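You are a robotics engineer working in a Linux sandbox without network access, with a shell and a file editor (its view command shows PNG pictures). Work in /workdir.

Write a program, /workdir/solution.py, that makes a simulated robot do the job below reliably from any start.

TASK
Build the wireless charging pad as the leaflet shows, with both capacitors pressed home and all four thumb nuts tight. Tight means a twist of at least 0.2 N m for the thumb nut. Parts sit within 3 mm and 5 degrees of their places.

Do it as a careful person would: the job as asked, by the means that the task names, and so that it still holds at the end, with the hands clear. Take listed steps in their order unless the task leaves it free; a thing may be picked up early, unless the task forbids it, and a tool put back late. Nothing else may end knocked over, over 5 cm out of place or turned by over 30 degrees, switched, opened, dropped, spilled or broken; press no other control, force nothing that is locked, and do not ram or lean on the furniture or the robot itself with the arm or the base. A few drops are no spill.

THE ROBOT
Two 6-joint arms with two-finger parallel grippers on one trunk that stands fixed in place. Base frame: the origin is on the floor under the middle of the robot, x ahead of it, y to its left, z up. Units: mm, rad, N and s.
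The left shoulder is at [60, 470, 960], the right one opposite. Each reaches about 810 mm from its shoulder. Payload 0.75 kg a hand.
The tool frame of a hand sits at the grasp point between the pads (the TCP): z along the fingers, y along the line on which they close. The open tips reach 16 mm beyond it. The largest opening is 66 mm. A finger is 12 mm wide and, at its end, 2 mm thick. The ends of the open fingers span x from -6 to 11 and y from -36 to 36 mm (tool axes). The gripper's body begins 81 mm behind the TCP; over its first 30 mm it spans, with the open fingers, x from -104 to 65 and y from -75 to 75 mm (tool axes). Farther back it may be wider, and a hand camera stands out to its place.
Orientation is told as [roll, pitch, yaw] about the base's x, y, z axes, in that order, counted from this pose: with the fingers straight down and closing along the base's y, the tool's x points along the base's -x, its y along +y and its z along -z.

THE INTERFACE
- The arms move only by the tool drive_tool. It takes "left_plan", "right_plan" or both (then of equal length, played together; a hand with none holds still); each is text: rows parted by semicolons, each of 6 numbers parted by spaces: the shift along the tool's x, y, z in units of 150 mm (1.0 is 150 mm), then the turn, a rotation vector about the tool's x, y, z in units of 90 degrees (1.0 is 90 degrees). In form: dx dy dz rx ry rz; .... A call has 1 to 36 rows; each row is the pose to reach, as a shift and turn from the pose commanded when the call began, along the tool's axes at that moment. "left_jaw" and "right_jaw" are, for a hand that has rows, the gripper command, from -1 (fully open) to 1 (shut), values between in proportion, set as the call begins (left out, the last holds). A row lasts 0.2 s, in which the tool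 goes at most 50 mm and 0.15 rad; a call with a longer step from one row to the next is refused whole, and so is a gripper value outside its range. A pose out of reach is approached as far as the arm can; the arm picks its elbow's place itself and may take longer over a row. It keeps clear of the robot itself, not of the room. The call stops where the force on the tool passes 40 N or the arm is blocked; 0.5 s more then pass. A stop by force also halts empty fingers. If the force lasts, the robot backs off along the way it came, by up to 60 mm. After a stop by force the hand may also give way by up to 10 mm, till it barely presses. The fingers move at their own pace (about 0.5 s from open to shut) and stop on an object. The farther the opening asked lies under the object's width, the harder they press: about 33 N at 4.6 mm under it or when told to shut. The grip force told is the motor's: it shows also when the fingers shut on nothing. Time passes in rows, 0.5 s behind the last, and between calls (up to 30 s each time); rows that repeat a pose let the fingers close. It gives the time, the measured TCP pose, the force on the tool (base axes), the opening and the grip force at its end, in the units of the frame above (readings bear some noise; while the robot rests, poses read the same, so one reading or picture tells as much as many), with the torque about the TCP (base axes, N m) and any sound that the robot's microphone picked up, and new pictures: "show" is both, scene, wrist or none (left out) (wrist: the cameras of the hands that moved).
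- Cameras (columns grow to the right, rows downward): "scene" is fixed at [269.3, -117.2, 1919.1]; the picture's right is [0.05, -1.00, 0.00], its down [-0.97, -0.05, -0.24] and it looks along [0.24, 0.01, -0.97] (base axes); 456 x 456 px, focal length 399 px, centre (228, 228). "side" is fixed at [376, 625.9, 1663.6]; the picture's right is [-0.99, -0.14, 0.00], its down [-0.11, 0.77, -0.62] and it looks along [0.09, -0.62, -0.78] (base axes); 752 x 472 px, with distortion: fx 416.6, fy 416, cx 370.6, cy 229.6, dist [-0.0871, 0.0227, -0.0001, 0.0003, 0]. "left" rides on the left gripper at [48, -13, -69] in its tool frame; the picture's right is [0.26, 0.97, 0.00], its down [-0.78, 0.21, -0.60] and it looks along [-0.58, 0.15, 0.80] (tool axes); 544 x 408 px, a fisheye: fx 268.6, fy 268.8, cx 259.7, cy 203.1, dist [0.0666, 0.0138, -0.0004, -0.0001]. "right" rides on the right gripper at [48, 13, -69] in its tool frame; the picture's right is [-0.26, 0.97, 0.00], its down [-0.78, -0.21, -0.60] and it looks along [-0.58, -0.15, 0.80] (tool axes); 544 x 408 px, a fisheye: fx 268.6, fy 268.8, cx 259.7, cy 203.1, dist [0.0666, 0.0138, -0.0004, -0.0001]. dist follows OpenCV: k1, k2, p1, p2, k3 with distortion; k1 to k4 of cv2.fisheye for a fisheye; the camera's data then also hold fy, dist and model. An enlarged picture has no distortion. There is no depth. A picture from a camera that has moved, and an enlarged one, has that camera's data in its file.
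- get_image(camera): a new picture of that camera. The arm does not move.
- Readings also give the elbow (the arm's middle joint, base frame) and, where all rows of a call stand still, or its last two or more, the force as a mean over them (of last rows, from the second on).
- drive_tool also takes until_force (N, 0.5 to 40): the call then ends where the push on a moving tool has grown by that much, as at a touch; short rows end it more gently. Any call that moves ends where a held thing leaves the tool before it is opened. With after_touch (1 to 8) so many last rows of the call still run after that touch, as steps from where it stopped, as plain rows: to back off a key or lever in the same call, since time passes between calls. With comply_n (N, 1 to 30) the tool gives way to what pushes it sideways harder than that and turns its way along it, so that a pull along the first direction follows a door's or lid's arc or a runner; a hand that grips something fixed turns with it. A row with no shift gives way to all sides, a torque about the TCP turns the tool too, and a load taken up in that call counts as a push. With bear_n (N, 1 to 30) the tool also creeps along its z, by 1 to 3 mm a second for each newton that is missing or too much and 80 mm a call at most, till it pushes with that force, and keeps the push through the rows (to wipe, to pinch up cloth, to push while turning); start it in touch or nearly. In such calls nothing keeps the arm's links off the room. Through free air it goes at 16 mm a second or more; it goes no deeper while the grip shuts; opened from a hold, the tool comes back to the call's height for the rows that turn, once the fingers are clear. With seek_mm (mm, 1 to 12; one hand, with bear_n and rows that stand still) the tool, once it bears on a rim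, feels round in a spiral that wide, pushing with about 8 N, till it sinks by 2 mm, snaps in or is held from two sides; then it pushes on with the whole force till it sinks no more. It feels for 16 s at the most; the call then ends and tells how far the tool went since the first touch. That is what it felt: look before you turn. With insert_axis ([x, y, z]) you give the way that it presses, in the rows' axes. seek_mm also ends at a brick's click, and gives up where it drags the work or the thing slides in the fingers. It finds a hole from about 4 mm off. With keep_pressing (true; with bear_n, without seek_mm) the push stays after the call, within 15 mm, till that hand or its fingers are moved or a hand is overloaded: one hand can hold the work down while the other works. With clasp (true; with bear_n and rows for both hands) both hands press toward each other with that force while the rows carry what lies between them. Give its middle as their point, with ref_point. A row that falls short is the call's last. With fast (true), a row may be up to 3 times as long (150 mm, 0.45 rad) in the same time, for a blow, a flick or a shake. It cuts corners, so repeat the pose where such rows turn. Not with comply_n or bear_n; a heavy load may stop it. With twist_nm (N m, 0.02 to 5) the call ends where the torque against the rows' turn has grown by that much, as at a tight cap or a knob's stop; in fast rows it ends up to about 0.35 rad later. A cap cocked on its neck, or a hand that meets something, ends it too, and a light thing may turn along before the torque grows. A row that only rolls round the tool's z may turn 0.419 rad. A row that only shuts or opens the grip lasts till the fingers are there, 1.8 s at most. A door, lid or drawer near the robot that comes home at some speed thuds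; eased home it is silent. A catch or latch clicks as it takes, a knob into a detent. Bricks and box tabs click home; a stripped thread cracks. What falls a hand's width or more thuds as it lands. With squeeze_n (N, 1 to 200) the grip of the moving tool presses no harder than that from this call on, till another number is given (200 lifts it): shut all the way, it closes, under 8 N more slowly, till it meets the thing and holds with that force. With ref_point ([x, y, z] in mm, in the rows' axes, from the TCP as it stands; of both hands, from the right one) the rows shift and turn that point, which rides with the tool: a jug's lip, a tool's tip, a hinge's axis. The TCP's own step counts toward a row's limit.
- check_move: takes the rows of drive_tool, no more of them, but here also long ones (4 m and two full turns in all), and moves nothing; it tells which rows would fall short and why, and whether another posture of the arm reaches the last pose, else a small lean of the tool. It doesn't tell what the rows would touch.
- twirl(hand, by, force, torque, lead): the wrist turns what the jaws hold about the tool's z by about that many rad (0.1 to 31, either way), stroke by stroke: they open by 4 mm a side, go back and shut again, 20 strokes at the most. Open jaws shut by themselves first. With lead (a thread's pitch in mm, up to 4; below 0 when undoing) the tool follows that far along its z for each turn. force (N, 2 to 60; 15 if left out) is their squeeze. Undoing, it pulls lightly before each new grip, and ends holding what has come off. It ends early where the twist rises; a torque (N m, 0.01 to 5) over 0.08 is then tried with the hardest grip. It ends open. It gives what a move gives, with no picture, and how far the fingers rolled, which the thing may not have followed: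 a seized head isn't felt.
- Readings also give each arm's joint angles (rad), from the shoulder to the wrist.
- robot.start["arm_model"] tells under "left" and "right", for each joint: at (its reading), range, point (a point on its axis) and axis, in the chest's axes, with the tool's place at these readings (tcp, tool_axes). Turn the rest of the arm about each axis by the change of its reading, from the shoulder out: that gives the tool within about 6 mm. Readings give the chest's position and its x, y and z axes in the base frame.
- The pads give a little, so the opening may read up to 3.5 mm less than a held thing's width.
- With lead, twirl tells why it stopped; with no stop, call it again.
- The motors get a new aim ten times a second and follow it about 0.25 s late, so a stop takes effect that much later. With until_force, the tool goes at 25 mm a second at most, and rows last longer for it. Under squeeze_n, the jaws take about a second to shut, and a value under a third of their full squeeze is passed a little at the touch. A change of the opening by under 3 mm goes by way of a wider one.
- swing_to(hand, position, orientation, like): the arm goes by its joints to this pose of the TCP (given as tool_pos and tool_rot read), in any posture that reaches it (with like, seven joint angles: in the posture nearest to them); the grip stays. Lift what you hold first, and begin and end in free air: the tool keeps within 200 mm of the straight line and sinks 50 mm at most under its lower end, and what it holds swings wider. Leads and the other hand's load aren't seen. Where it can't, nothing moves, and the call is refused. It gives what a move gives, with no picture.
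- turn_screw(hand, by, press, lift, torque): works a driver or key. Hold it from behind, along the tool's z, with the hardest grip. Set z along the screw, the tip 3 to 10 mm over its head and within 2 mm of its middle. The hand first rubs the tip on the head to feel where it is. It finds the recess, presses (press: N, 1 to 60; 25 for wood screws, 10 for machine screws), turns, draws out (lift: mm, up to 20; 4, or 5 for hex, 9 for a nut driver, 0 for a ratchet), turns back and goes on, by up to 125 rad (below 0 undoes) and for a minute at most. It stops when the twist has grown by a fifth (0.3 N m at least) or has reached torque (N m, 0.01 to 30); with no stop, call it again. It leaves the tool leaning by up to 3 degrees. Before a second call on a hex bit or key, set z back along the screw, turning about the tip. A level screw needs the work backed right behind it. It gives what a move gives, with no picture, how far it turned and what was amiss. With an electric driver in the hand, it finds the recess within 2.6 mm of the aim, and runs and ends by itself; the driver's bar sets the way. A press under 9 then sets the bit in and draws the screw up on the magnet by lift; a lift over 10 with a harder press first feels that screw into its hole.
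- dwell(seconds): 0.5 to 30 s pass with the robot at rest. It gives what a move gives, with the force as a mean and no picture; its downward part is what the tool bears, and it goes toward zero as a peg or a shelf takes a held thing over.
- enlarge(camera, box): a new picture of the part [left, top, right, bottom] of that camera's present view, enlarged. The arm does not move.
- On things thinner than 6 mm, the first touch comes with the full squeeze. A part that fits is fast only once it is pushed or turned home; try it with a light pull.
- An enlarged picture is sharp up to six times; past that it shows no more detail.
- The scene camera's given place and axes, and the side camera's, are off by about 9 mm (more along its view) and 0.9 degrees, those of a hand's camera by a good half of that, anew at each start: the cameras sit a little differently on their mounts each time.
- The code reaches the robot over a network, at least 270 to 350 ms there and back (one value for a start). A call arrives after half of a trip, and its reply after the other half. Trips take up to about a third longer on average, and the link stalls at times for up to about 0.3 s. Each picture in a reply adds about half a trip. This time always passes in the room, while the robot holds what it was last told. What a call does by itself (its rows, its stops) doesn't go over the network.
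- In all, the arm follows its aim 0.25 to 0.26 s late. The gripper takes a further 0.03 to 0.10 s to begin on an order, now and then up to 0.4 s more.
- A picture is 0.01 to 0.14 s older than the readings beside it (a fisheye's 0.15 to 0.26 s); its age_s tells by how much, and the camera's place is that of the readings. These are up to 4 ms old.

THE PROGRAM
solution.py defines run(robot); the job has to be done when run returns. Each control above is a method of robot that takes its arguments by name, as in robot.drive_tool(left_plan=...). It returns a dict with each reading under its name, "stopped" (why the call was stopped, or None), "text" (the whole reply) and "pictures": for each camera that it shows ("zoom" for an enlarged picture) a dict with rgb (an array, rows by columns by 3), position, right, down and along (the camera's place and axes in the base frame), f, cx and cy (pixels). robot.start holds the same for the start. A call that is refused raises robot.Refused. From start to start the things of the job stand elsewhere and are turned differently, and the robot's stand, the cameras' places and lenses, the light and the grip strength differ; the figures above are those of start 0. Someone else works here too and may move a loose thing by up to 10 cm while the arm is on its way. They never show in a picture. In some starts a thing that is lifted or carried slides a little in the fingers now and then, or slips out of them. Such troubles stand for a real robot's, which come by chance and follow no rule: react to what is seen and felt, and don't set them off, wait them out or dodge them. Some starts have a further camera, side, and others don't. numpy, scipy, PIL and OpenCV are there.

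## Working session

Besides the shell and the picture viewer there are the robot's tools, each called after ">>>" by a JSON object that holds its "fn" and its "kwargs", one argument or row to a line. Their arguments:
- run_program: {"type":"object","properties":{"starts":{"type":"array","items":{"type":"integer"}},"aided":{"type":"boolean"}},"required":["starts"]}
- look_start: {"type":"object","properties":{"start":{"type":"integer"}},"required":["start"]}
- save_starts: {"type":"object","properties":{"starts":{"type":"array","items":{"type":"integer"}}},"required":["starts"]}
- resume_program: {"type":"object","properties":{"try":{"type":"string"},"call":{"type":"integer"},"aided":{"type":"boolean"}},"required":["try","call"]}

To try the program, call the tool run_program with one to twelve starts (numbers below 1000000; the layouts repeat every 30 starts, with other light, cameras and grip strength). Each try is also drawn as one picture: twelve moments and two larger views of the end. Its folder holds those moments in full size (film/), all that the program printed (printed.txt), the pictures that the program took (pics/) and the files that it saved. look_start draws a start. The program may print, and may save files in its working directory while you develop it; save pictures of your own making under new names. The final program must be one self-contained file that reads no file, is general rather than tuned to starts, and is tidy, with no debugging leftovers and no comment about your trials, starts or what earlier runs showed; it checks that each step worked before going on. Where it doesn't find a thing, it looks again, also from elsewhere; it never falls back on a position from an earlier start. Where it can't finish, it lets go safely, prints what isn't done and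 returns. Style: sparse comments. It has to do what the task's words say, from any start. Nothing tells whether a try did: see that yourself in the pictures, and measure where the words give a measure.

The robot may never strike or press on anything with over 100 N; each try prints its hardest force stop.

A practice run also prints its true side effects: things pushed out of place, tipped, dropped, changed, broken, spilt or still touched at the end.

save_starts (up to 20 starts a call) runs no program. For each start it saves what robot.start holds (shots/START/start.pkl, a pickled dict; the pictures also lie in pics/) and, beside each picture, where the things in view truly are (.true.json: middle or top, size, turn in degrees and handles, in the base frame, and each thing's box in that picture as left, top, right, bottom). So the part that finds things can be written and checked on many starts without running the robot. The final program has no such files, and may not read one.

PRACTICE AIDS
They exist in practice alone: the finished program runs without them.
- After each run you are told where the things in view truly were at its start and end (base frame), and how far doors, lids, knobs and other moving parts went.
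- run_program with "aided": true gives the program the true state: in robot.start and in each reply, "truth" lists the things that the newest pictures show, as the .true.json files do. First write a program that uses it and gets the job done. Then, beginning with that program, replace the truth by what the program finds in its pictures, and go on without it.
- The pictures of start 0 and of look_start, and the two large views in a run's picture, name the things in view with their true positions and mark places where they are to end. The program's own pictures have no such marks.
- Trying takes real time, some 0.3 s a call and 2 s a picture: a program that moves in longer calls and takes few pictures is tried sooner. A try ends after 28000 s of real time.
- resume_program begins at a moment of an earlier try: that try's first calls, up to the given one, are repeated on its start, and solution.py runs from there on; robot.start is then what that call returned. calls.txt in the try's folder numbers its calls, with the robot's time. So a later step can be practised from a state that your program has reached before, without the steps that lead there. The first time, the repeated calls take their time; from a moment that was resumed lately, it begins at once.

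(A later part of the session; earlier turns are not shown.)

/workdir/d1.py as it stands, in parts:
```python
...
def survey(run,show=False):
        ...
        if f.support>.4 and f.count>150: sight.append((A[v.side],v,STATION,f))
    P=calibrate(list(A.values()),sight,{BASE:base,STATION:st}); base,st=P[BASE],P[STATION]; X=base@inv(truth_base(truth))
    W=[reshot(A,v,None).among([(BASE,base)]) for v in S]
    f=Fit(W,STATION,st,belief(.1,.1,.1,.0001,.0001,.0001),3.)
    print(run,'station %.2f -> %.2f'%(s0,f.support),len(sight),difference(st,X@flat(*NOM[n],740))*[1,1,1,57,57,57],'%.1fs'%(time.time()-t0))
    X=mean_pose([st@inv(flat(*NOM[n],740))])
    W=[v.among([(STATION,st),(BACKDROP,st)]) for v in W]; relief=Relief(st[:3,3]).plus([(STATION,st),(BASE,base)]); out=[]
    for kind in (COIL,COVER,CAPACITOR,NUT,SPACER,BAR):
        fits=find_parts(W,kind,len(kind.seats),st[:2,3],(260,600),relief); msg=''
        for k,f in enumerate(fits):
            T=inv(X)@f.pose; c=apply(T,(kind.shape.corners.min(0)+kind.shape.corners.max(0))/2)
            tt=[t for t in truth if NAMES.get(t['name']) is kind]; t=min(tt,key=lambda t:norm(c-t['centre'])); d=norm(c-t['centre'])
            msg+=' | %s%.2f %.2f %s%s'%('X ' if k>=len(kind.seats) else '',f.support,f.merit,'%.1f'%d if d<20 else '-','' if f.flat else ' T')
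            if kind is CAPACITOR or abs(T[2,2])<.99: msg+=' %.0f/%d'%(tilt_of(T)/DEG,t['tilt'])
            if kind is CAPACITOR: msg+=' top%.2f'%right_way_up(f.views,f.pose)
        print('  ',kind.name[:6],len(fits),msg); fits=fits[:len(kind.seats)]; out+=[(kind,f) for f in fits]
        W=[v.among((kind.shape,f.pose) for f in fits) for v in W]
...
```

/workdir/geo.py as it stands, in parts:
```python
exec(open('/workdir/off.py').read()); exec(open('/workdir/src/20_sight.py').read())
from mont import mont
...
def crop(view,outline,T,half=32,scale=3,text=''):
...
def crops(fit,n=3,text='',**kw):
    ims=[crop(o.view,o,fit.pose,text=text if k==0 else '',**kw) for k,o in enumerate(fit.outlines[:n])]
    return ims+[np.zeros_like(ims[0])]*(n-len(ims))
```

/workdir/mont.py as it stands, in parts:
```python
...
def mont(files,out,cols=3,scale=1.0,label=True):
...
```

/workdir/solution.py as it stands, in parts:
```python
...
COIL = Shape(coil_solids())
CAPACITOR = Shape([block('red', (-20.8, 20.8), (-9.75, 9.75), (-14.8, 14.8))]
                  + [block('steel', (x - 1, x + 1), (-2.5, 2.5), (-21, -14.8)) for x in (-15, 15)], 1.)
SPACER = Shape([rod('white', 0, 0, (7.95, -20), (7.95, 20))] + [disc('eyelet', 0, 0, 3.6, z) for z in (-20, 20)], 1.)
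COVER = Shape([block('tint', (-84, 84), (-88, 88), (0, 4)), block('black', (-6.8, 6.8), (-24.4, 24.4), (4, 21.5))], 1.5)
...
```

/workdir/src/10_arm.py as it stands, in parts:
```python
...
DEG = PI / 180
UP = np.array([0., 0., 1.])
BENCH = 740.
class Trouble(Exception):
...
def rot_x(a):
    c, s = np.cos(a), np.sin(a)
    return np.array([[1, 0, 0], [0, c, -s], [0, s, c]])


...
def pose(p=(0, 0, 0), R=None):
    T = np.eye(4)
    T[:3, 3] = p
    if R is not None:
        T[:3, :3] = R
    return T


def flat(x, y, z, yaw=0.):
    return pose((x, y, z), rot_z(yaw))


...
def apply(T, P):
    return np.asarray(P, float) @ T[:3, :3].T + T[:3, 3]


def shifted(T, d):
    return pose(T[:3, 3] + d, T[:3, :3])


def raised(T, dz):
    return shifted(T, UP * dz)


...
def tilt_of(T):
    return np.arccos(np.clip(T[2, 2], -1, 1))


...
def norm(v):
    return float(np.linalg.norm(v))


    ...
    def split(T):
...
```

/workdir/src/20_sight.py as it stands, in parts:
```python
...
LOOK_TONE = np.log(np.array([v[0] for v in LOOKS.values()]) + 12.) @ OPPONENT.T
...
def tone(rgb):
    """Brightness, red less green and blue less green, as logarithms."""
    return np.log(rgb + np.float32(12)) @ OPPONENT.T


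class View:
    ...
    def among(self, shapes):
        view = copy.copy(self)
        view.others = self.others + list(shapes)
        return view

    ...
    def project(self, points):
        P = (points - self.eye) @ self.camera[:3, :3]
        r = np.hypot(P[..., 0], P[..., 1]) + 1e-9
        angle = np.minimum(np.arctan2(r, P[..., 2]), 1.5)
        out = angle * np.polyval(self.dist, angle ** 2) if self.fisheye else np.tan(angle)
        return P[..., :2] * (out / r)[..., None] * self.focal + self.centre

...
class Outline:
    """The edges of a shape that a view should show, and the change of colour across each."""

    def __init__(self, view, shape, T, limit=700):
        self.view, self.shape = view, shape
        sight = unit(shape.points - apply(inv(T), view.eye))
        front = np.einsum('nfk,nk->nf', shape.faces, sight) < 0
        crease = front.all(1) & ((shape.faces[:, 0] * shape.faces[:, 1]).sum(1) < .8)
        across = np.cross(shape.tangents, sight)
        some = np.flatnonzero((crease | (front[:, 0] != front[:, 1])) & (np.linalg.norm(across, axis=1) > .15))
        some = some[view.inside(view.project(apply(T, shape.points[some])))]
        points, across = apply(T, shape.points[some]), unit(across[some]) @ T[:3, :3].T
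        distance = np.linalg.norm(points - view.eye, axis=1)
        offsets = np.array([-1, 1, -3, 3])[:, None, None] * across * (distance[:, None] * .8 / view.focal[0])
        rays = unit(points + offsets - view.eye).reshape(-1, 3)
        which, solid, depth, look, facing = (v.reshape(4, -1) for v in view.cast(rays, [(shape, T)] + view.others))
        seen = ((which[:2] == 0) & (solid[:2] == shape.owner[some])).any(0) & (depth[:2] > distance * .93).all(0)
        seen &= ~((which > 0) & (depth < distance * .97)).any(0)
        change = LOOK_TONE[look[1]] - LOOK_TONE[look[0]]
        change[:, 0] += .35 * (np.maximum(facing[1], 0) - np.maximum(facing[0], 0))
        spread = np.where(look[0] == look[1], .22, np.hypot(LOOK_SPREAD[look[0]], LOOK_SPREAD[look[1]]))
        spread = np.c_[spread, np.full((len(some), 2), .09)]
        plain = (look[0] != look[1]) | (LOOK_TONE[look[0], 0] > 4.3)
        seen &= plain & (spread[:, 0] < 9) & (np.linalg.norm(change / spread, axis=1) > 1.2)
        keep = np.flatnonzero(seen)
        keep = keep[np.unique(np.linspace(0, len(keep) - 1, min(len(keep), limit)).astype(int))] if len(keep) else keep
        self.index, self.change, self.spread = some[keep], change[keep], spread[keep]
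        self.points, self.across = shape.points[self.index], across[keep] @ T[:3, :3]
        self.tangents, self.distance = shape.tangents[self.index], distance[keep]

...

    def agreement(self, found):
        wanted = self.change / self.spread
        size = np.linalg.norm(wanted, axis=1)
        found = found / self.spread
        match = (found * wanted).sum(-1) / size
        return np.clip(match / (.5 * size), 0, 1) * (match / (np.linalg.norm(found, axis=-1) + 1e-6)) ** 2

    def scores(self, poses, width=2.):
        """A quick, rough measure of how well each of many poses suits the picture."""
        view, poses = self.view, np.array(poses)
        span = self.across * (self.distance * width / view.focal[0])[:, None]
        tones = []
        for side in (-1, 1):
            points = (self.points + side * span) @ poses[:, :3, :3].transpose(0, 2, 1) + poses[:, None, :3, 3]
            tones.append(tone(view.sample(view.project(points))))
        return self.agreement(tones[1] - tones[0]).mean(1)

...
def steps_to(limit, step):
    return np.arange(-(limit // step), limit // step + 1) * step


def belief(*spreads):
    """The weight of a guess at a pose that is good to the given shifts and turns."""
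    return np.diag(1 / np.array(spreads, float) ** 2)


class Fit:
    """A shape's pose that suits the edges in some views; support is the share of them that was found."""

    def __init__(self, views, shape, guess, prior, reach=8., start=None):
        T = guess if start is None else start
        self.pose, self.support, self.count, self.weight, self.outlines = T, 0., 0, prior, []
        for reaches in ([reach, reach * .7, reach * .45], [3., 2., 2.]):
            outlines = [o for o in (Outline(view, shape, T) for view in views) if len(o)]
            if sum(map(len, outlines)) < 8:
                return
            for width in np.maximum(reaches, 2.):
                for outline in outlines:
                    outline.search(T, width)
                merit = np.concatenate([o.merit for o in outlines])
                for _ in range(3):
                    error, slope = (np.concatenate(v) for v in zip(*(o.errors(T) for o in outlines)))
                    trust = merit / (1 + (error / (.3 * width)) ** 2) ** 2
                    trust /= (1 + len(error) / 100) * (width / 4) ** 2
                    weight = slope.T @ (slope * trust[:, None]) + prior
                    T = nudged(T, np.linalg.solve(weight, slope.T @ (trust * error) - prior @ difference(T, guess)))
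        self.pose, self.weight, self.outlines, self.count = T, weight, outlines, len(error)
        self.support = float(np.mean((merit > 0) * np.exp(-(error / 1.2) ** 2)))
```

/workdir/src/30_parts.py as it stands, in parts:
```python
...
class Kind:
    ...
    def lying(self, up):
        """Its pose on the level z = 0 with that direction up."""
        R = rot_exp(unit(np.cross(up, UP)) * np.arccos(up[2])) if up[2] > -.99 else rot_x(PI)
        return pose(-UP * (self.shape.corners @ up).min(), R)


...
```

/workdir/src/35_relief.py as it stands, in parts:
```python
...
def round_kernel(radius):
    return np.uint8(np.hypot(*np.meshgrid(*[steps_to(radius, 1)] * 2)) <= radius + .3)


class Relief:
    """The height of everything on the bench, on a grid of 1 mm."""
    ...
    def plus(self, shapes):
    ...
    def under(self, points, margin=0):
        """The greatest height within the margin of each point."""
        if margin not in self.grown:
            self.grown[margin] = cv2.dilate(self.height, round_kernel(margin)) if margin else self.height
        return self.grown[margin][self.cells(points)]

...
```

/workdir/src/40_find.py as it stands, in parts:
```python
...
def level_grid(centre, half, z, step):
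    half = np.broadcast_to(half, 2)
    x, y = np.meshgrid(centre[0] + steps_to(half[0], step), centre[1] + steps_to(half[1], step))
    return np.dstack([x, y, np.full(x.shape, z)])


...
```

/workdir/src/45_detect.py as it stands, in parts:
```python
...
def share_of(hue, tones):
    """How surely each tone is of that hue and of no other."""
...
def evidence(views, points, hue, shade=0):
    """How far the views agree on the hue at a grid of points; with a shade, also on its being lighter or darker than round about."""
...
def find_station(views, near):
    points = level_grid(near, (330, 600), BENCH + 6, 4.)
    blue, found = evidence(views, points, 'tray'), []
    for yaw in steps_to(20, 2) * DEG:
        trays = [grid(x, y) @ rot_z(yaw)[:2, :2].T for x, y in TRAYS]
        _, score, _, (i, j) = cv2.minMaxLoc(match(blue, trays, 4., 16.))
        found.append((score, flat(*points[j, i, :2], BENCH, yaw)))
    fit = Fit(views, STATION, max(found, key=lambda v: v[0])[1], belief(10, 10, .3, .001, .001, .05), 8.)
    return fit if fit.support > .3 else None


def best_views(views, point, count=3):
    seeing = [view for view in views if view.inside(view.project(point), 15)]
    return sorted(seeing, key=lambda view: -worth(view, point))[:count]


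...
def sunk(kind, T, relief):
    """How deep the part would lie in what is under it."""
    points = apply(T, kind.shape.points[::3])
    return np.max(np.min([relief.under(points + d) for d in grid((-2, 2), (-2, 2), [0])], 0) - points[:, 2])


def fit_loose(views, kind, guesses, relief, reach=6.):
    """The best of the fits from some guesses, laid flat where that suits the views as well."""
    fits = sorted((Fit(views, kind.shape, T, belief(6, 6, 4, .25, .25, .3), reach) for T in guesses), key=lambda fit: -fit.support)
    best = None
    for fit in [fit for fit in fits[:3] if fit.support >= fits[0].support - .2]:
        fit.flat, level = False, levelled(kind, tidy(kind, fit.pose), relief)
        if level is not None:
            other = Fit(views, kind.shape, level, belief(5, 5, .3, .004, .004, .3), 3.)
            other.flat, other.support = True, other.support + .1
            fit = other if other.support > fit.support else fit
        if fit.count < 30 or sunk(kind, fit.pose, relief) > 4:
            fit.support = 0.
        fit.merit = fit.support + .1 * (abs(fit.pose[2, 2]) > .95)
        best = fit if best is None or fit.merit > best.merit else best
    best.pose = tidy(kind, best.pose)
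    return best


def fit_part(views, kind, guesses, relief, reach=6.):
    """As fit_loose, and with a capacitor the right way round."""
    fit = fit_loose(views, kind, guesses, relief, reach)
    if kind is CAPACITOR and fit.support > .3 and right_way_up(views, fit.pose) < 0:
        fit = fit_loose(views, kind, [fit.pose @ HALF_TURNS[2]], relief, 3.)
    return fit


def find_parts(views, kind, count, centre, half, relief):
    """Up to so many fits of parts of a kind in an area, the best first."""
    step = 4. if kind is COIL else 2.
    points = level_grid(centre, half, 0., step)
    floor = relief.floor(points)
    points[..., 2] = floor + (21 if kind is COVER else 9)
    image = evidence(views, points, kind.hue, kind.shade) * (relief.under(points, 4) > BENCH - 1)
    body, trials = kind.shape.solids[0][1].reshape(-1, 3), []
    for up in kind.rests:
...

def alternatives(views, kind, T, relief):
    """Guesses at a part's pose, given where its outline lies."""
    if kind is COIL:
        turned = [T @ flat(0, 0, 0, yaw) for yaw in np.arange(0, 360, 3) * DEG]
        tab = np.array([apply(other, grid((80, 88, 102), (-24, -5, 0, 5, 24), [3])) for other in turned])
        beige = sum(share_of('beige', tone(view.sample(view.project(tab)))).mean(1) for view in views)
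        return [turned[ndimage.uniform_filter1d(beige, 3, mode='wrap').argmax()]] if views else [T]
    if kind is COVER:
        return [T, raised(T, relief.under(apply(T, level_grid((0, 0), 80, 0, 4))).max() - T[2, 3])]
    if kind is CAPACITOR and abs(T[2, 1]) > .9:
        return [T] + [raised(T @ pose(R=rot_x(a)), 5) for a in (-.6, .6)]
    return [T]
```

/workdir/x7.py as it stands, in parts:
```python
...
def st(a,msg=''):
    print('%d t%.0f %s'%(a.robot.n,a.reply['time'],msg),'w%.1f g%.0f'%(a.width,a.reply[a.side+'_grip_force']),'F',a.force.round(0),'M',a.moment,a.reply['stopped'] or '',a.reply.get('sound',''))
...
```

View /workdir/v/a.png

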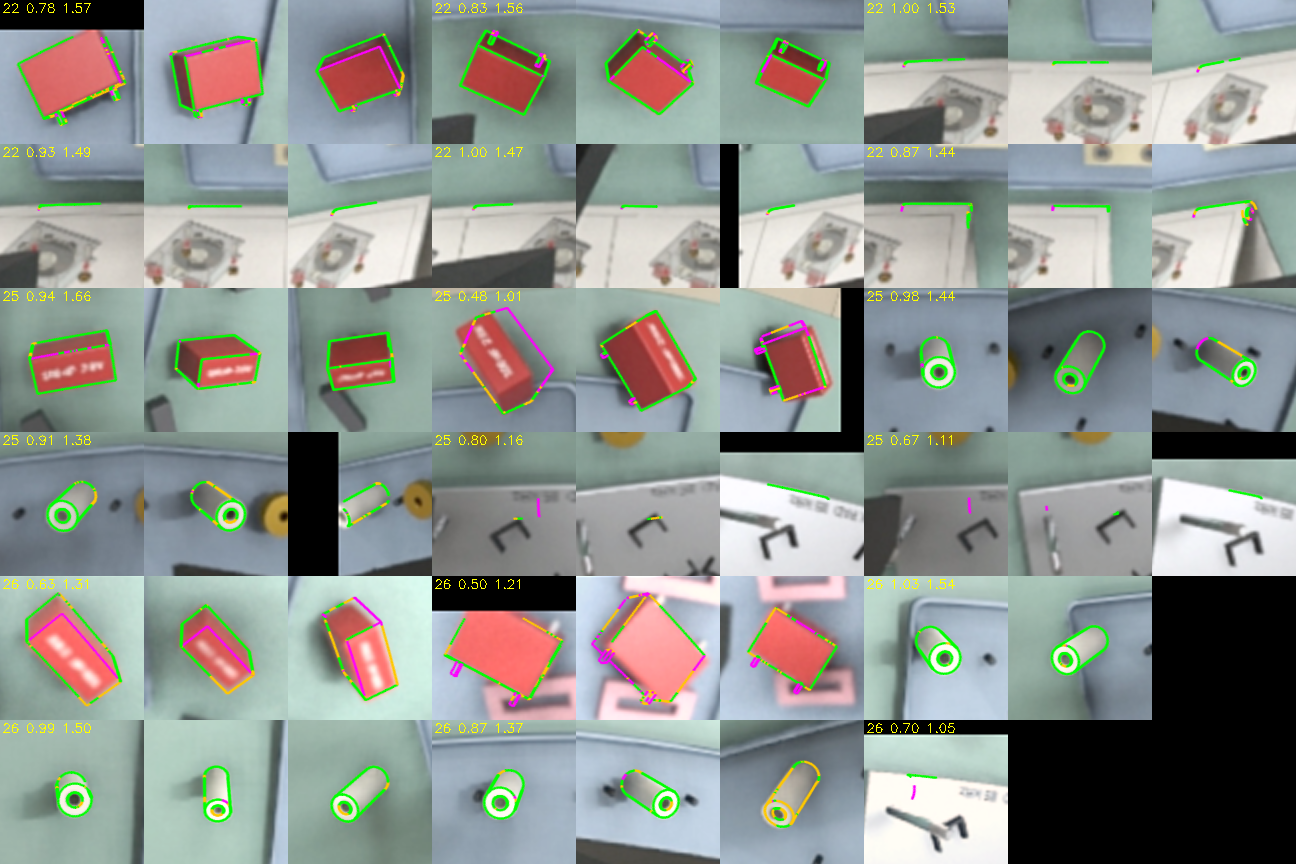

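View /workdir/v/b.png

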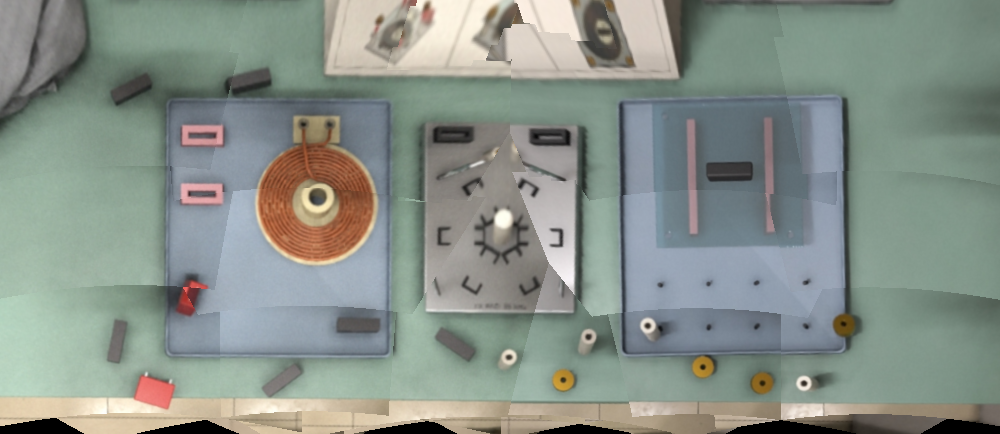

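```bash
cd /workdir && export OMP_NUM_THREADS=1 && python3 - <<'EOF'
s=open('src/20_sight.py').read()
a=s.index("        plain = (look[0] != look[1])"); b=s.index("        keep = keep[np.unique")
s=s[:a]+'''        sure = np.linalg.norm(change / spread, axis=1) > 1.2
        plain = np.where(look[0] == look[1], sure & (LOOK_TONE[look[0], 0] > 4.3), sure | doubtful)
        keep = np.flatnonzero(seen & plain & (spread[:, 0] < 9))
        self.full = len(keep)
'''+s[b:]
s=s.replace("self.index, self.change, self.spread = some[keep], change[keep], spread[keep]","self.index, self.change, self.spread, self.sure = some[keep], change[keep], spread[keep], sure[keep]")
s=s.replace('''    """The edges of a shape that a view should show, and the change of colour across each."""

    def __init__(self, view, shape, T, limit=700):''','''    """The edges of a shape that a view should show, and the change of colour across each. Doubtful ones,
    between things of like colour, may go from light to dark either way."""

    def __init__(self, view, shape, T, limit=700, doubtful=False):''')
a=s.index("    def agreement("); b=s.index("    def scores(")
s=s[:a]+'''    def agreement(self, found):
        wanted = self.change / self.spread
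        size = np.linalg.norm(wanted, axis=1) + 1e-6
        match = (found / self.spread * wanted).sum(-1) / size
        sure = np.clip(match / (.5 * size), 0, 1) * (match / (np.linalg.norm(found / self.spread, axis=-1) + 1e-6)) ** 2
        if self.sure.all():
            return sure
        off_colour = ((found - self.change)[..., 1:] ** 2).sum(-1)
        return np.where(self.sure, sure, .7 * np.minimum(np.abs(found[..., 0]) / .15, 1) * np.exp(-off_colour / .012))

'''+s[b:]
s=s.replace("def __init__(self, views, shape, guess, prior, reach=8., start=None):","def __init__(self, views, shape, guess, prior, reach=8., start=None, doubtful=False):")
s=s.replace("(Outline(view, shape, T) for view in views)","(Outline(view, shape, T, doubtful=doubtful) for view in views)")
s=s.replace("        self.full = len(keep)\n","")
open('src/20_sight.py','w').write(s)

s=open('src/45_detect.py').read()
s=s.replace("for yaw in steps_to(20, 2) * DEG:","for yaw in steps_to(15, 1) * DEG:")
s=s.replace("""    fit = Fit(views, STATION, max(found, key=lambda v: v[0])[1], belief(10, 10, .3, .001, .001, .05), 8.)
""","""    guess = max(found, key=lambda v: v[0])[1]
    fits = [Fit(views, STATION, guess, belief(10, 10, .3, .001, .001, .05), reach) for reach in (7., 16.)]
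    fit = max(fits, key=lambda fit: fit.support)
""")
s=s.replace("Fit(views, kind.shape, T, belief(6, 6, 4, .25, .25, .3), reach) for T in guesses), key=lambda fit: -fit.support)",
"Fit(views, kind.shape, T, belief(6, 6, 4, .25, .25, .3), reach, doubtful=True) for T in guesses),\n                  key=lambda fit: -fit.support)")
s=s.replace("belief(5, 5, .3, .004, .004, .3), 3.)","belief(5, 5, .3, .004, .004, .3), 3., doubtful=True)")
a=s.index('def find_parts'); b=s.index('def alternatives')
s=s[:a]+'''def tumbled(views, kind, centre):
    """Poses, at any slant, in which all the edges of the part's body show its hue in every view."""
    random = np.random.default_rng(0)
    body = kind.shape.points[kind.shape.owner == 0]
    body = .94 * body[random.permutation(len(body))[:40]]
    hues = [cv2.GaussianBlur(np.float32(share_of(kind.hue, tone(view.rgb * view.gain))), (0, 0), 1.5) for view in views]
    turns, shifts = Rotation.random(3000, random_state=0), centre + random.normal(0, 4, (3000, 3))
    for spread in (1, .7, .5, .3, .2):
        points = body @ turns.as_matrix().transpose(0, 2, 1) + shifts[:, None]
        score = sum(cv2.remap(hue, np.float32(view.project(points)), None, cv2.INTER_LINEAR, borderMode=cv2.BORDER_REPLICATE).mean(1)
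                    for view, hue in zip(views, hues))
        best = np.argsort(-score)[:40]
        found = [pose(shifts[k], turns[k].as_matrix()) for k in best[:3]]
        again = np.repeat(best, 25)
        turns = Rotation.from_rotvec(random.normal(0, .15 * spread, (1000, 3))) * turns[again]
        shifts = shifts[again] + random.normal(0, 2.5 * spread, (1000, 3))
    return found


def find_parts(views, kind, count, centre, half, relief, keep_out):
    """Up to so many fits of parts of a kind in an area, the best first."""
    step = 4. if kind is COIL else 2.
    points = level_grid(centre, half, 0., step)
    floor, allowed = relief.floor(points), (relief.under(points, 4) > BENCH - 1) & (keep_out.under(points, 5) < BENCH)
    body, trials, images = kind.shape.solids[0][1].reshape(-1, 3), [], {}
    for up in kind.rests:
        height = 21 if kind is COVER else 39 if kind is SPACER and up[2] else 9
        if height not in images:
            images[height] = evidence(views, points + (floor + height)[..., None] * UP, kind.hue, kind.shade) * allowed
        yaws = [0.] if kind is COIL or (kind.round and up[2]) else np.arange(0, 180, 10) * DEG
        poses = [flat(0, 0, 0, yaw) @ kind.lying(up) for yaw in yaws]
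        scores = np.array([match(images[height], [apply(T, body)[:, :2]], step) for T in poses])
        trials.append((poses, scores.max(0), scores.argmax(0)))
    points[..., 2] = floor
    score, fits = np.max([trial[1] for trial in trials], 0), []
    for _ in range(2 * count + 10):
        peak = np.unravel_index(score.argmax(), score.shape)
        if score[peak] < .2 or sum(fit.merit > .8 + score[peak] for fit in fits) >= count:
            break
        distance = np.linalg.norm(points[..., :2] - points[peak][:2], axis=2)
        near = [view.among((kind.shape, fit.pose) for fit in fits) for view in best_views(views, points[peak] + 15 * UP)]
        guesses = []
        for poses, scores, which in trials:
            at = np.unravel_index(np.where(distance < 12, scores, -1).argmax(), score.shape)
            guesses += alternatives(near, kind, shifted(poses[which[at]], points[at]), relief)
        if kind is CAPACITOR and near:
            guesses += tumbled(near, kind, points[peak] + 16 * UP)
        fit = fit_part(near, kind, guesses, relief)
        fit.merit += score[peak]
        score[distance < 12] = 0
        if fit.support > .45 and all(norm(fit.pose[:3, 3] - other.pose[:3, 3]) > 11 for other in fits):
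            fit.views = near
            fits.append(fit)
            corners = apply(fit.pose, body)[:, :2] - points[0, 0, :2]
            covered = cv2.fillConvexPoly(np.zeros(score.shape, np.uint8), cv2.convexHull(np.int32(corners / step + .5)), 1)
            score[cv2.dilate(covered, round_kernel(2)) > 0] = 0
    return sorted(fits, key=lambda fit: -fit.merit)[:count]


'''+s[b:]
s=s.replace("""    if kind is CAPACITOR and abs(T[2, 1]) > .9:
        return [T] + [raised(T @ pose(R=rot_x(a)), 5) for a in (-.6, .6)]
""","")
open('src/45_detect.py','w').write(s)
s=open('d1.py').read().replace("(260,600),relief)","(260,600),relief,Relief(st[:3,3]).plus([(BACKDROP,st)]))")
open('d1.py','w').write(s)
EOF
(python3 d1.py 0 6 9 11 13 15 > v/o1.txt &  python3 d1.py 16 22 24 25 26 28 > v/o2.txt; wait); cat v/o1.txt v/o2.txt | grep -v -e coil -e cover| cut -c1-150
```

```text
010_start0 station 0.63 -> 0.63 25 [-0.01  0.38 -0.01  0.    0.   -0.01] 2.7s
   capaci 2  | 0.87 1.59 1.3 0/2 top0.09 | 0.83 1.51 0.7 0/0 top0.13
   thumb  4  | 0.74 1.67 0.5 | 0.69 1.63 - | 0.66 1.61 - | 0.69 1.56 -
   spacer 4  | 0.97 1.61 0.7 | 0.94 1.57 0.6 | 0.86 1.49 0.7 | 0.84 1.48 0.5
   ferrit 6  | 0.93 1.59 0.4 | 0.98 1.57 0.6 | 0.85 1.54 0.5 | 0.84 1.50 0.5 | 0.75 1.42 0.3 | 0.79 1.41 0.5
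   9.6s
010_start6 station 0.38 -> 0.37 24 [  2.06 -10.35  -0.03   0.     0.     1.27] 2.8s
   capaci 2  | 0.70 1.44 10.1 T 2/0 top0.12 | 0.65 1.36 12.0 90/90 top0.03
   thumb  4  | 0.74 1.71 - | 0.68 1.59 15.0 | 0.64 1.52 - | 0.60 1.36 -
   spacer 4  | 0.93 1.60 17.4 | 0.87 1.50 14.0 | 0.81 1.43 14.1 | 0.77 1.38 13.3
   ferrit 6  | 0.92 1.51 6.1 | 0.83 1.48 6.9 | 0.70 1.37 12.8 | 0.69 1.36 10.5 | 0.73 1.31 12.0 | 0.60 1.21 15.3 T
   10.1s
010_start9 station 0.45 -> 0.51 23 [-0.85 -0.31 -0.04  0.    0.    0.19] 2.9s
   capaci 2  | 0.79 1.56 0.7 T 2/0 top0.07 | 0.82 1.54 0.7 90/90 top0.37
   thumb  4  | 0.68 1.65 - | 0.67 1.65 - | 0.61 1.45 - | 0.63 1.40 0.6
   spacer 4  | 0.90 1.58 0.2 | 0.87 1.55 0.8 | 0.85 1.54 0.5 | 0.86 1.44 0.6
   ferrit 6  | 0.91 1.49 0.3 | 0.83 1.42 0.5 | 0.76 1.42 1.0 | 0.84 1.36 0.4 | 0.79 1.32 0.6 | 0.73 1.29 0.3
   10.0s
010_start11 station 0.53 -> 0.56 24 [-0.06 -0.09  0.08  0.    0.    0.17] 2.9s
   capaci 2  | 0.84 1.67 1.0 90/90 top0.06 | 0.88 1.58 1.6 T 16/16 top0.05
   thumb  4  | 0.74 1.67 - | 0.65 1.50 - | 0.55 1.46 0.5 | 0.57 1.44 -
   spacer 4  | 0.81 1.49 1.1 | 0.80 1.42 1.1 | 0.73 1.34 1.6 | 0.65 1.23 0.6
   ferrit 6  | 0.96 1.64 0.2 | 1.00 1.64 0.4 | 0.95 1.59 0.4 | 0.87 1.55 0.8 | 0.80 1.52 0.5 | 0.86 1.52 0.5
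   10.8s
010_start13 station 0.55 -> 0.60 25 [-0.5  -0.01  0.05  0.    0.    0.05] 2.6s
   capaci 2  | 0.83 1.60 1.3 0/3 top0.03 | 0.64 1.34 2.3 T 75/75 top0.08
   thumb  4  | 0.79 1.71 0.4 | 0.71 1.67 - | 0.64 1.58 - | 0.68 1.53 - T
   spacer 4  | 0.91 1.60 0.4 | 0.96 1.59 1.3 | 0.93 1.57 0.4 | 0.90 1.53 0.7
   ferrit 6  | 0.85 1.54 0.4 | 0.81 1.50 0.5 | 0.85 1.49 0.3 | 0.81 1.48 0.9 | 0.69 1.32 0.2 | 0.71 1.32 0.4
   8.5s
010_start15 station 0.62 -> 0.63 24 [ 0.35 -0.01  0.04  0.    0.    0.2 ] 2.5s
   capaci 2  | 0.76 1.59 6.3 90/90 top0.01 | 0.84 1.51 1.5 0/0 top0.06
   thumb  4  | 0.78 1.75 - | 0.75 1.70 - | 0.73 1.68 0.8 | 0.69 1.54 -
   spacer 4  | 1.01 1.65 0.3 | 0.98 1.60 0.4 | 0.88 1.54 0.3 | 0.88 1.54 0.3
   ferrit 6  | 0.85 1.57 0.6 | 0.82 1.52 0.8 | 0.84 1.51 1.8 | 0.81 1.49 0.7 | 0.85 1.48 0.4 | 0.64 1.31 0.6
   8.6s
010_start16 station 0.53 -> 0.55 24 [-0.54  0.11  0.02  0.    0.    0.03] 3.2s
   capaci 2  | 0.86 1.47 1.3 0/3 top0.05 | 0.73 1.43 1.2 T 3/2 top0.14
   thumb  4  | 0.71 1.65 0.7 | 0.66 1.59 - | 0.60 1.51 - | 0.54 1.16 -
   spacer 4  | 0.96 1.63 0.9 | 0.86 1.54 0.6 90/90 | 0.85 1.48 0.7 | 0.85 1.48 0.3
   ferrit 6  | 0.88 1.57 0.6 | 0.87 1.57 1.4 | 0.81 1.53 0.7 | 0.81 1.52 0.5 | 0.79 1.47 0.1 | 0.78 1.44 0.6
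   11.1s
010_start22 station 0.55 -> 0.57 25 [-0.32  0.21  0.05  0.    0.   -0.4 ] 2.5s
   capaci 2  | 0.79 1.57 0.8 90/90 top0.13 | 0.83 1.56 0.6 90/90 top0.31
   thumb  4  | 0.71 1.65 - | 0.68 1.65 - | 0.72 1.47 0.3 | 0.66 1.33 -
   spacer 4  | 0.91 1.62 0.7 | 0.94 1.59 1.0 | 0.92 1.56 0.7 | 0.82 1.51 0.8
   ferrit 6  | 0.83 1.45 0.1 | 0.80 1.43 0.5 | 0.77 1.38 0.6 | 0.80 1.38 0.5 | 0.71 1.36 0.5 | 0.76 1.32 0.4
   9.8s
010_start24 station 0.60 -> 0.60 24 [-0.94 -0.24  0.01  0.    0.    0.41] 2.7s
   capaci 2  | 0.93 1.68 0.5 0/0 top0.05 | 0.86 1.33 0.9 T 10/11 top0.04
   thumb  4  | 0.75 1.70 0.2 | 0.69 1.64 - | 0.69 1.50 - | 0.67 1.44 -
   spacer 4  | 0.93 1.61 0.8 | 0.88 1.54 0.6 | 0.88 1.52 1.0 | 0.91 1.44 0.8
   ferrit 6  | 0.83 1.54 0.3 | 0.83 1.48 0.4 | 0.79 1.42 0.5 | 0.76 1.42 0.5 | 0.76 1.40 0.4 | 0.74 1.35 0.7
   9.9s
010_start25 station 0.58 -> 0.59 24 [-0.35  0.36  0.    0.    0.   -0.02] 2.6s
   capaci 1  | 0.94 1.66 0.7 0/0 top0.07
   thumb  4  | 0.72 1.67 - | 0.71 1.65 0.7 | 0.65 1.60 - | 0.67 1.59 -
   spacer 4  | 0.96 1.64 0.4 | 0.93 1.63 0.6 | 0.98 1.63 0.7 | 0.81 1.47 0.2
   ferrit 6  | 0.81 1.49 1.2 | 0.83 1.46 0.6 | 0.77 1.44 0.7 | 0.72 1.43 0.8 | 0.78 1.39 0.5 | 0.69 1.34 0.3
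   14.0s
010_start26 station 0.46 -> 0.48 26 [ 0.23 -0.4   0.    0.    0.   -0.34] 2.9s
   capaci 1  | 0.63 1.31 0.5 0/0 top0.13
   thumb  4  | 0.68 1.62 - | 0.63 1.56 - | 0.62 1.55 0.5 | 0.62 1.54 -
   spacer 4  | 1.03 1.66 0.4 | 0.99 1.61 0.5 | 0.88 1.52 0.1 | 0.87 1.46 0.4
   ferrit 6  | 0.73 1.33 0.3 | 0.72 1.27 1.2 | 0.74 1.26 0.9 | 0.64 1.20 1.2 | 0.63 1.13 0.6 | 0.58 1.10 0.4
   14.7s
010_start28 station 0.57 -> 0.59 26 [ 0.11  0.24 -0.04  0.    0.   -0.04] 2.7s
   capaci 2  | 0.69 1.39 0.5 0/0 top0.08 | 0.56 1.01 0.3 T 62/65 top0.00
   thumb  4  | 0.75 1.68 - | 0.72 1.67 - | 0.68 1.62 - | 0.53 1.45 0.6
   spacer 4  | 0.99 1.64 0.3 | 0.94 1.63 0.2 | 0.95 1.62 0.4 | 0.95 1.59 0.7
   ferrit 6  | 0.85 1.50 1.3 | 0.87 1.49 0.4 | 0.71 1.34 0.2 | 0.71 1.32 2.3 T | 0.63 1.22 0.8 | 0.59 1.19 3.4
   13.0s
```

```bash
cd /workdir && export OMP_NUM_THREADS=1 && cat > d3.py <<'EOF'
exec(open('/workdir/d1.py').read().split("if __name__")[0])
ims=[]
_fl=fit_loose
def fit_loose(views,kind,guesses,relief,reach=6.):
    if kind is CAPACITOR and len(guesses)>1:
        fs=[Fit(views,kind.shape,T,belief(6,6,4,.25,.25,.3),reach,doubtful=True) for T in guesses]
        print([('%.2f'%f.support,int(tilt_of(f.pose)/DEG),'%.1f'%sunk(kind,f.pose,relief)) for f in fs],fs[-3].pose[:3,3])
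        if len(ims)<27:
            ims.extend(crops(fs[-3],text='%.2f'%fs[-3].support,half=36,scale=2))
    return _fl(views,kind,guesses,relief,reach)
for s in (25,26):
    survey(f'010_start{s}'); del ims[(9 if s==25 else 18):]
mont(ims,'v/a.png',9,1)
EOF
python3 d3.py | grep -e '^\[' | head -14 | cut -c1-220; python3 d1.py 6 | head -15
```

```text
[('0.33', 12, '6.9'), ('0.22', 86, '4.6'), ('0.25', 84, '5.2'), ('0.23', 166, '9.8'), ('0.37', 52, '3.4'), ('0.37', 52, '3.4'), ('0.31', 56, '7.5')] [362.97 447.56 763.58]
[('0.87', 2, '1.0'), ('0.43', 101, '0.4'), ('0.53', 88, '7.3'), ('0.73', 178, '-4.7'), ('0.37', 70, '7.4'), ('0.43', 74, '8.5'), ('0.40', 73, '5.5')] [568.97 533.1  758.3 ]
[('0.30', 11, '1.6'), ('0.25', 90, '3.7'), ('0.25', 87, '4.0'), ('0.24', 167, '5.9'), ('0.26', 67, '6.0'), ('0.25', 66, '5.8'), ('0.26', 67, '6.0')] [364.24 449.48 760.36]
[('0.30', 4, '3.5'), ('0.22', 86, '4.6'), ('0.25', 84, '5.2'), ('0.19', 177, '3.1'), ('0.25', 70, '5.7'), ('0.26', 67, '6.0'), ('0.27', 67, '5.9')] [365.01 450.16 760.45]
[('0.34', 10, '5.8'), ('0.22', 86, '4.6'), ('0.25', 87, '4.0'), ('0.28', 167, '5.4'), ('0.29', 74, '4.5'), ('0.27', 74, '5.0'), ('0.26', 67, '6.1')] [365.92 450.74 761.16]
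[('0.93', 3, '1.1'), ('0.19', 81, '-2.8'), ('0.47', 91, '7.5'), ('0.44', 175, '-1.2'), ('0.79', 89, '8.2'), ('0.67', 88, '7.8'), ('0.00', 91, '6.6')] [568.46 532.78 753.41]
[('0.30', 4, '3.5'), ('0.17', 96, '3.9'), ('0.25', 84, '5.2'), ('0.19', 177, '3.1'), ('0.41', 112, '5.5'), ('0.35', 111, '4.7'), ('0.40', 112, '5.5')] [368.74 452.29 761.09]
[('0.19', 2, '0.9'), ('0.13', 99, '2.0'), ('0.20', 93, '-1.7'), ('0.16', 175, '-1.5'), ('0.27', 29, '-0.2'), ('0.22', 23, '5.1'), ('0.26', 30, '5.3')] [363.95 447.59 764.97]
[('0.85', 2, '2.1'), ('0.07', 88, '0.2'), ('0.11', 91, '6.4'), ('0.47', 170, '-2.5'), ('0.22', 79, '11.7'), ('0.56', 79, '9.1'), ('0.26', 82, '9.5')] [570.57 534.91 752.96]
[('0.23', 10, '3.1'), ('0.29', 83, '0.8'), ('0.26', 94, '4.8'), ('0.19', 175, '6.0'), ('0.25', 66, '6.0'), ('0.26', 67, '6.1'), ('0.26', 67, '6.0')] [364.34 449.57 760.34]
[('0.31', 8, '2.0'), ('0.14', 91, '2.9'), ('0.25', 87, '4.0'), ('0.21', 171, '6.5'), ('0.37', 52, '3.4'), ('0.36', 52, '3.6'), ('0.35', 62, '9.4')] [363.01 447.59 763.54]
[('0.17', 11, '4.9'), ('0.20', 94, '8.4'), ('0.11', 87, '6.5'), ('0.13', 178, '4.0'), ('0.29', 111, '7.6'), ('0.28', 112, '7.3'), ('0.30', 111, '7.2')] [365.87 458.54 757.66]
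[('0.00', 0, '0.0'), ('0.13', 77, '4.2'), ('0.06', 91, '1.0'), ('0.13', 175, '1.3'), ('0.33', 126, '15.1'), ('0.34', 127, '15.0'), ('0.26', 128, '15.5')] [571.42 540.97 751.93]
[('0.24', 1, '-0.4'), ('0.12', 95, '6.3'), ('0.22', 84, '0.7'), ('0.16', 167, '2.5'), ('0.28', 64, '9.5'), ('0.20', 83, '7.3'), ('0.29', 71, '10.8')] [360.5  447.43 757.05]
   0.43 359 [-2.8   1.24 10.76] [0.24 1.34 0.18]
   0.39 237 [-1.81  2.26  4.11] [ 0.3   0.72 -0.59]
   0.36 192 [-1.32  4.39  2.09] [ 0.1   0.41 -0.4 ]
   0.43 159 [-1.65  4.    4.95] [ 0.44  1.01 -0.35]
   0.54 124 [ 3.96  7.01 -9.3 ] [-0.17 -1.26 -0.59]
   0.47 189 [ 0.25  4.51 -0.98] [ 1.57 -0.72  0.17]
   0.61 264 [-0.67  9.96  4.19] [1.16 0.38 0.17]
   0.50 390 [-1.4  -1.58  6.78] [0.64 1.04 0.49]
   0.67 453 [-0.69 -3.17  2.7 ] [0.28 0.52 1.03]
   0.74 294 [-0.1  -2.25  0.63] [0.56 0.11 1.  ]
   0.66 168 [-0.08 -2.27 -1.01] [ 0.55 -0.29  1.08]
   0.61 128 [ 3.49 -1.62 -3.24] [0.33 0.05 1.17]
   0.63 234 [ 2.49 -2.   -1.3 ] [ 0.37 -0.04  1.07]
   0.56 357 [ 2.92 -3.68 -3.78] [ 0.89 -0.12  1.2 ]
010_start6 station 0.38 -> 0.37 24 [  2.06 -10.35  -0.03   0.     0.     1.27] 2.4s
```

View /workdir/v/a.png

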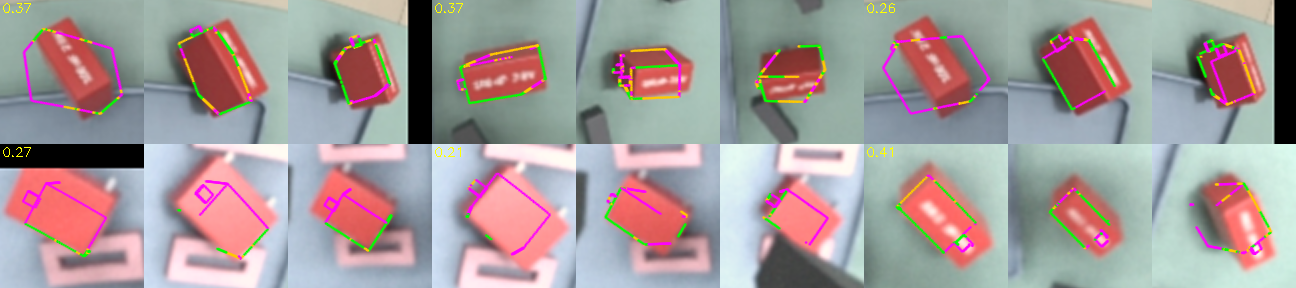

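```bash
cd /workdir && export OMP_NUM_THREADS=1 && cat > d3.py <<'EOF'
exec(open('/workdir/d1.py').read().split("if __name__")[0])
ims=[]; big=[]
_t=tumbled; _e=evidence
class Stop(Exception): pass
def tumbled(views,kind,centre):
    out=_t(views,kind,centre); print(centre,out[0][:3,3],tilt_of(out[0])/DEG)
    for v in views:
        w=copy.copy(v); w.rgb=np.uint8(255*np.dstack([share_of('red',tone(v.rgb*v.gain))]*3)); w.gain=np.ones(3)
        o=Outline(v,kind.shape,out[0]); ims.append(crop(v,o,out[0],half=36,scale=2)); ims.append(crop(w,o,out[0],half=36,scale=2))
    raise Stop
def evidence(views,points,hue,shade=0):
    e=_e(views,points,hue,shade)
    if hue=='tray': big.append(cv2.resize(np.uint8(255*np.dstack([e.T[::-1,::-1]]*3)),None,fx=1.4,fy=1.4))
    return e
for s in (25,26,6):
    try: survey(f'010_start{s}')
    except Stop: pass
mont(ims,'v/a.png',6,1); mont(big,'v/b.png',3,1); a,b=cv2.imread('v/a.png'),cv2.imread('v/b.png'); mont([a,b],'v/a.png',1,1)
EOF
python3 d3.py | grep -v -e coil -e cover
```

```text
010_start25 station 0.58 -> 0.59 24 [-0.35  0.36  0.    0.    0.   -0.02] 2.6s
[364.92 448.21 756.  ] [363.38 451.48 760.77] 60.71274768502154
010_start26 station 0.46 -> 0.48 26 [ 0.23 -0.4   0.    0.    0.   -0.34] 2.4s
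[671.35 438.24 761.  ] [671.65 439.25 755.49] 85.62771321682328
010_start6 station 0.38 -> 0.37 24 [  2.06 -10.35  -0.03   0.     0.     1.27] 2.4s
[381.72 449.63 756.  ] [380.65 450.25 753.22] 99.58558794554415
```

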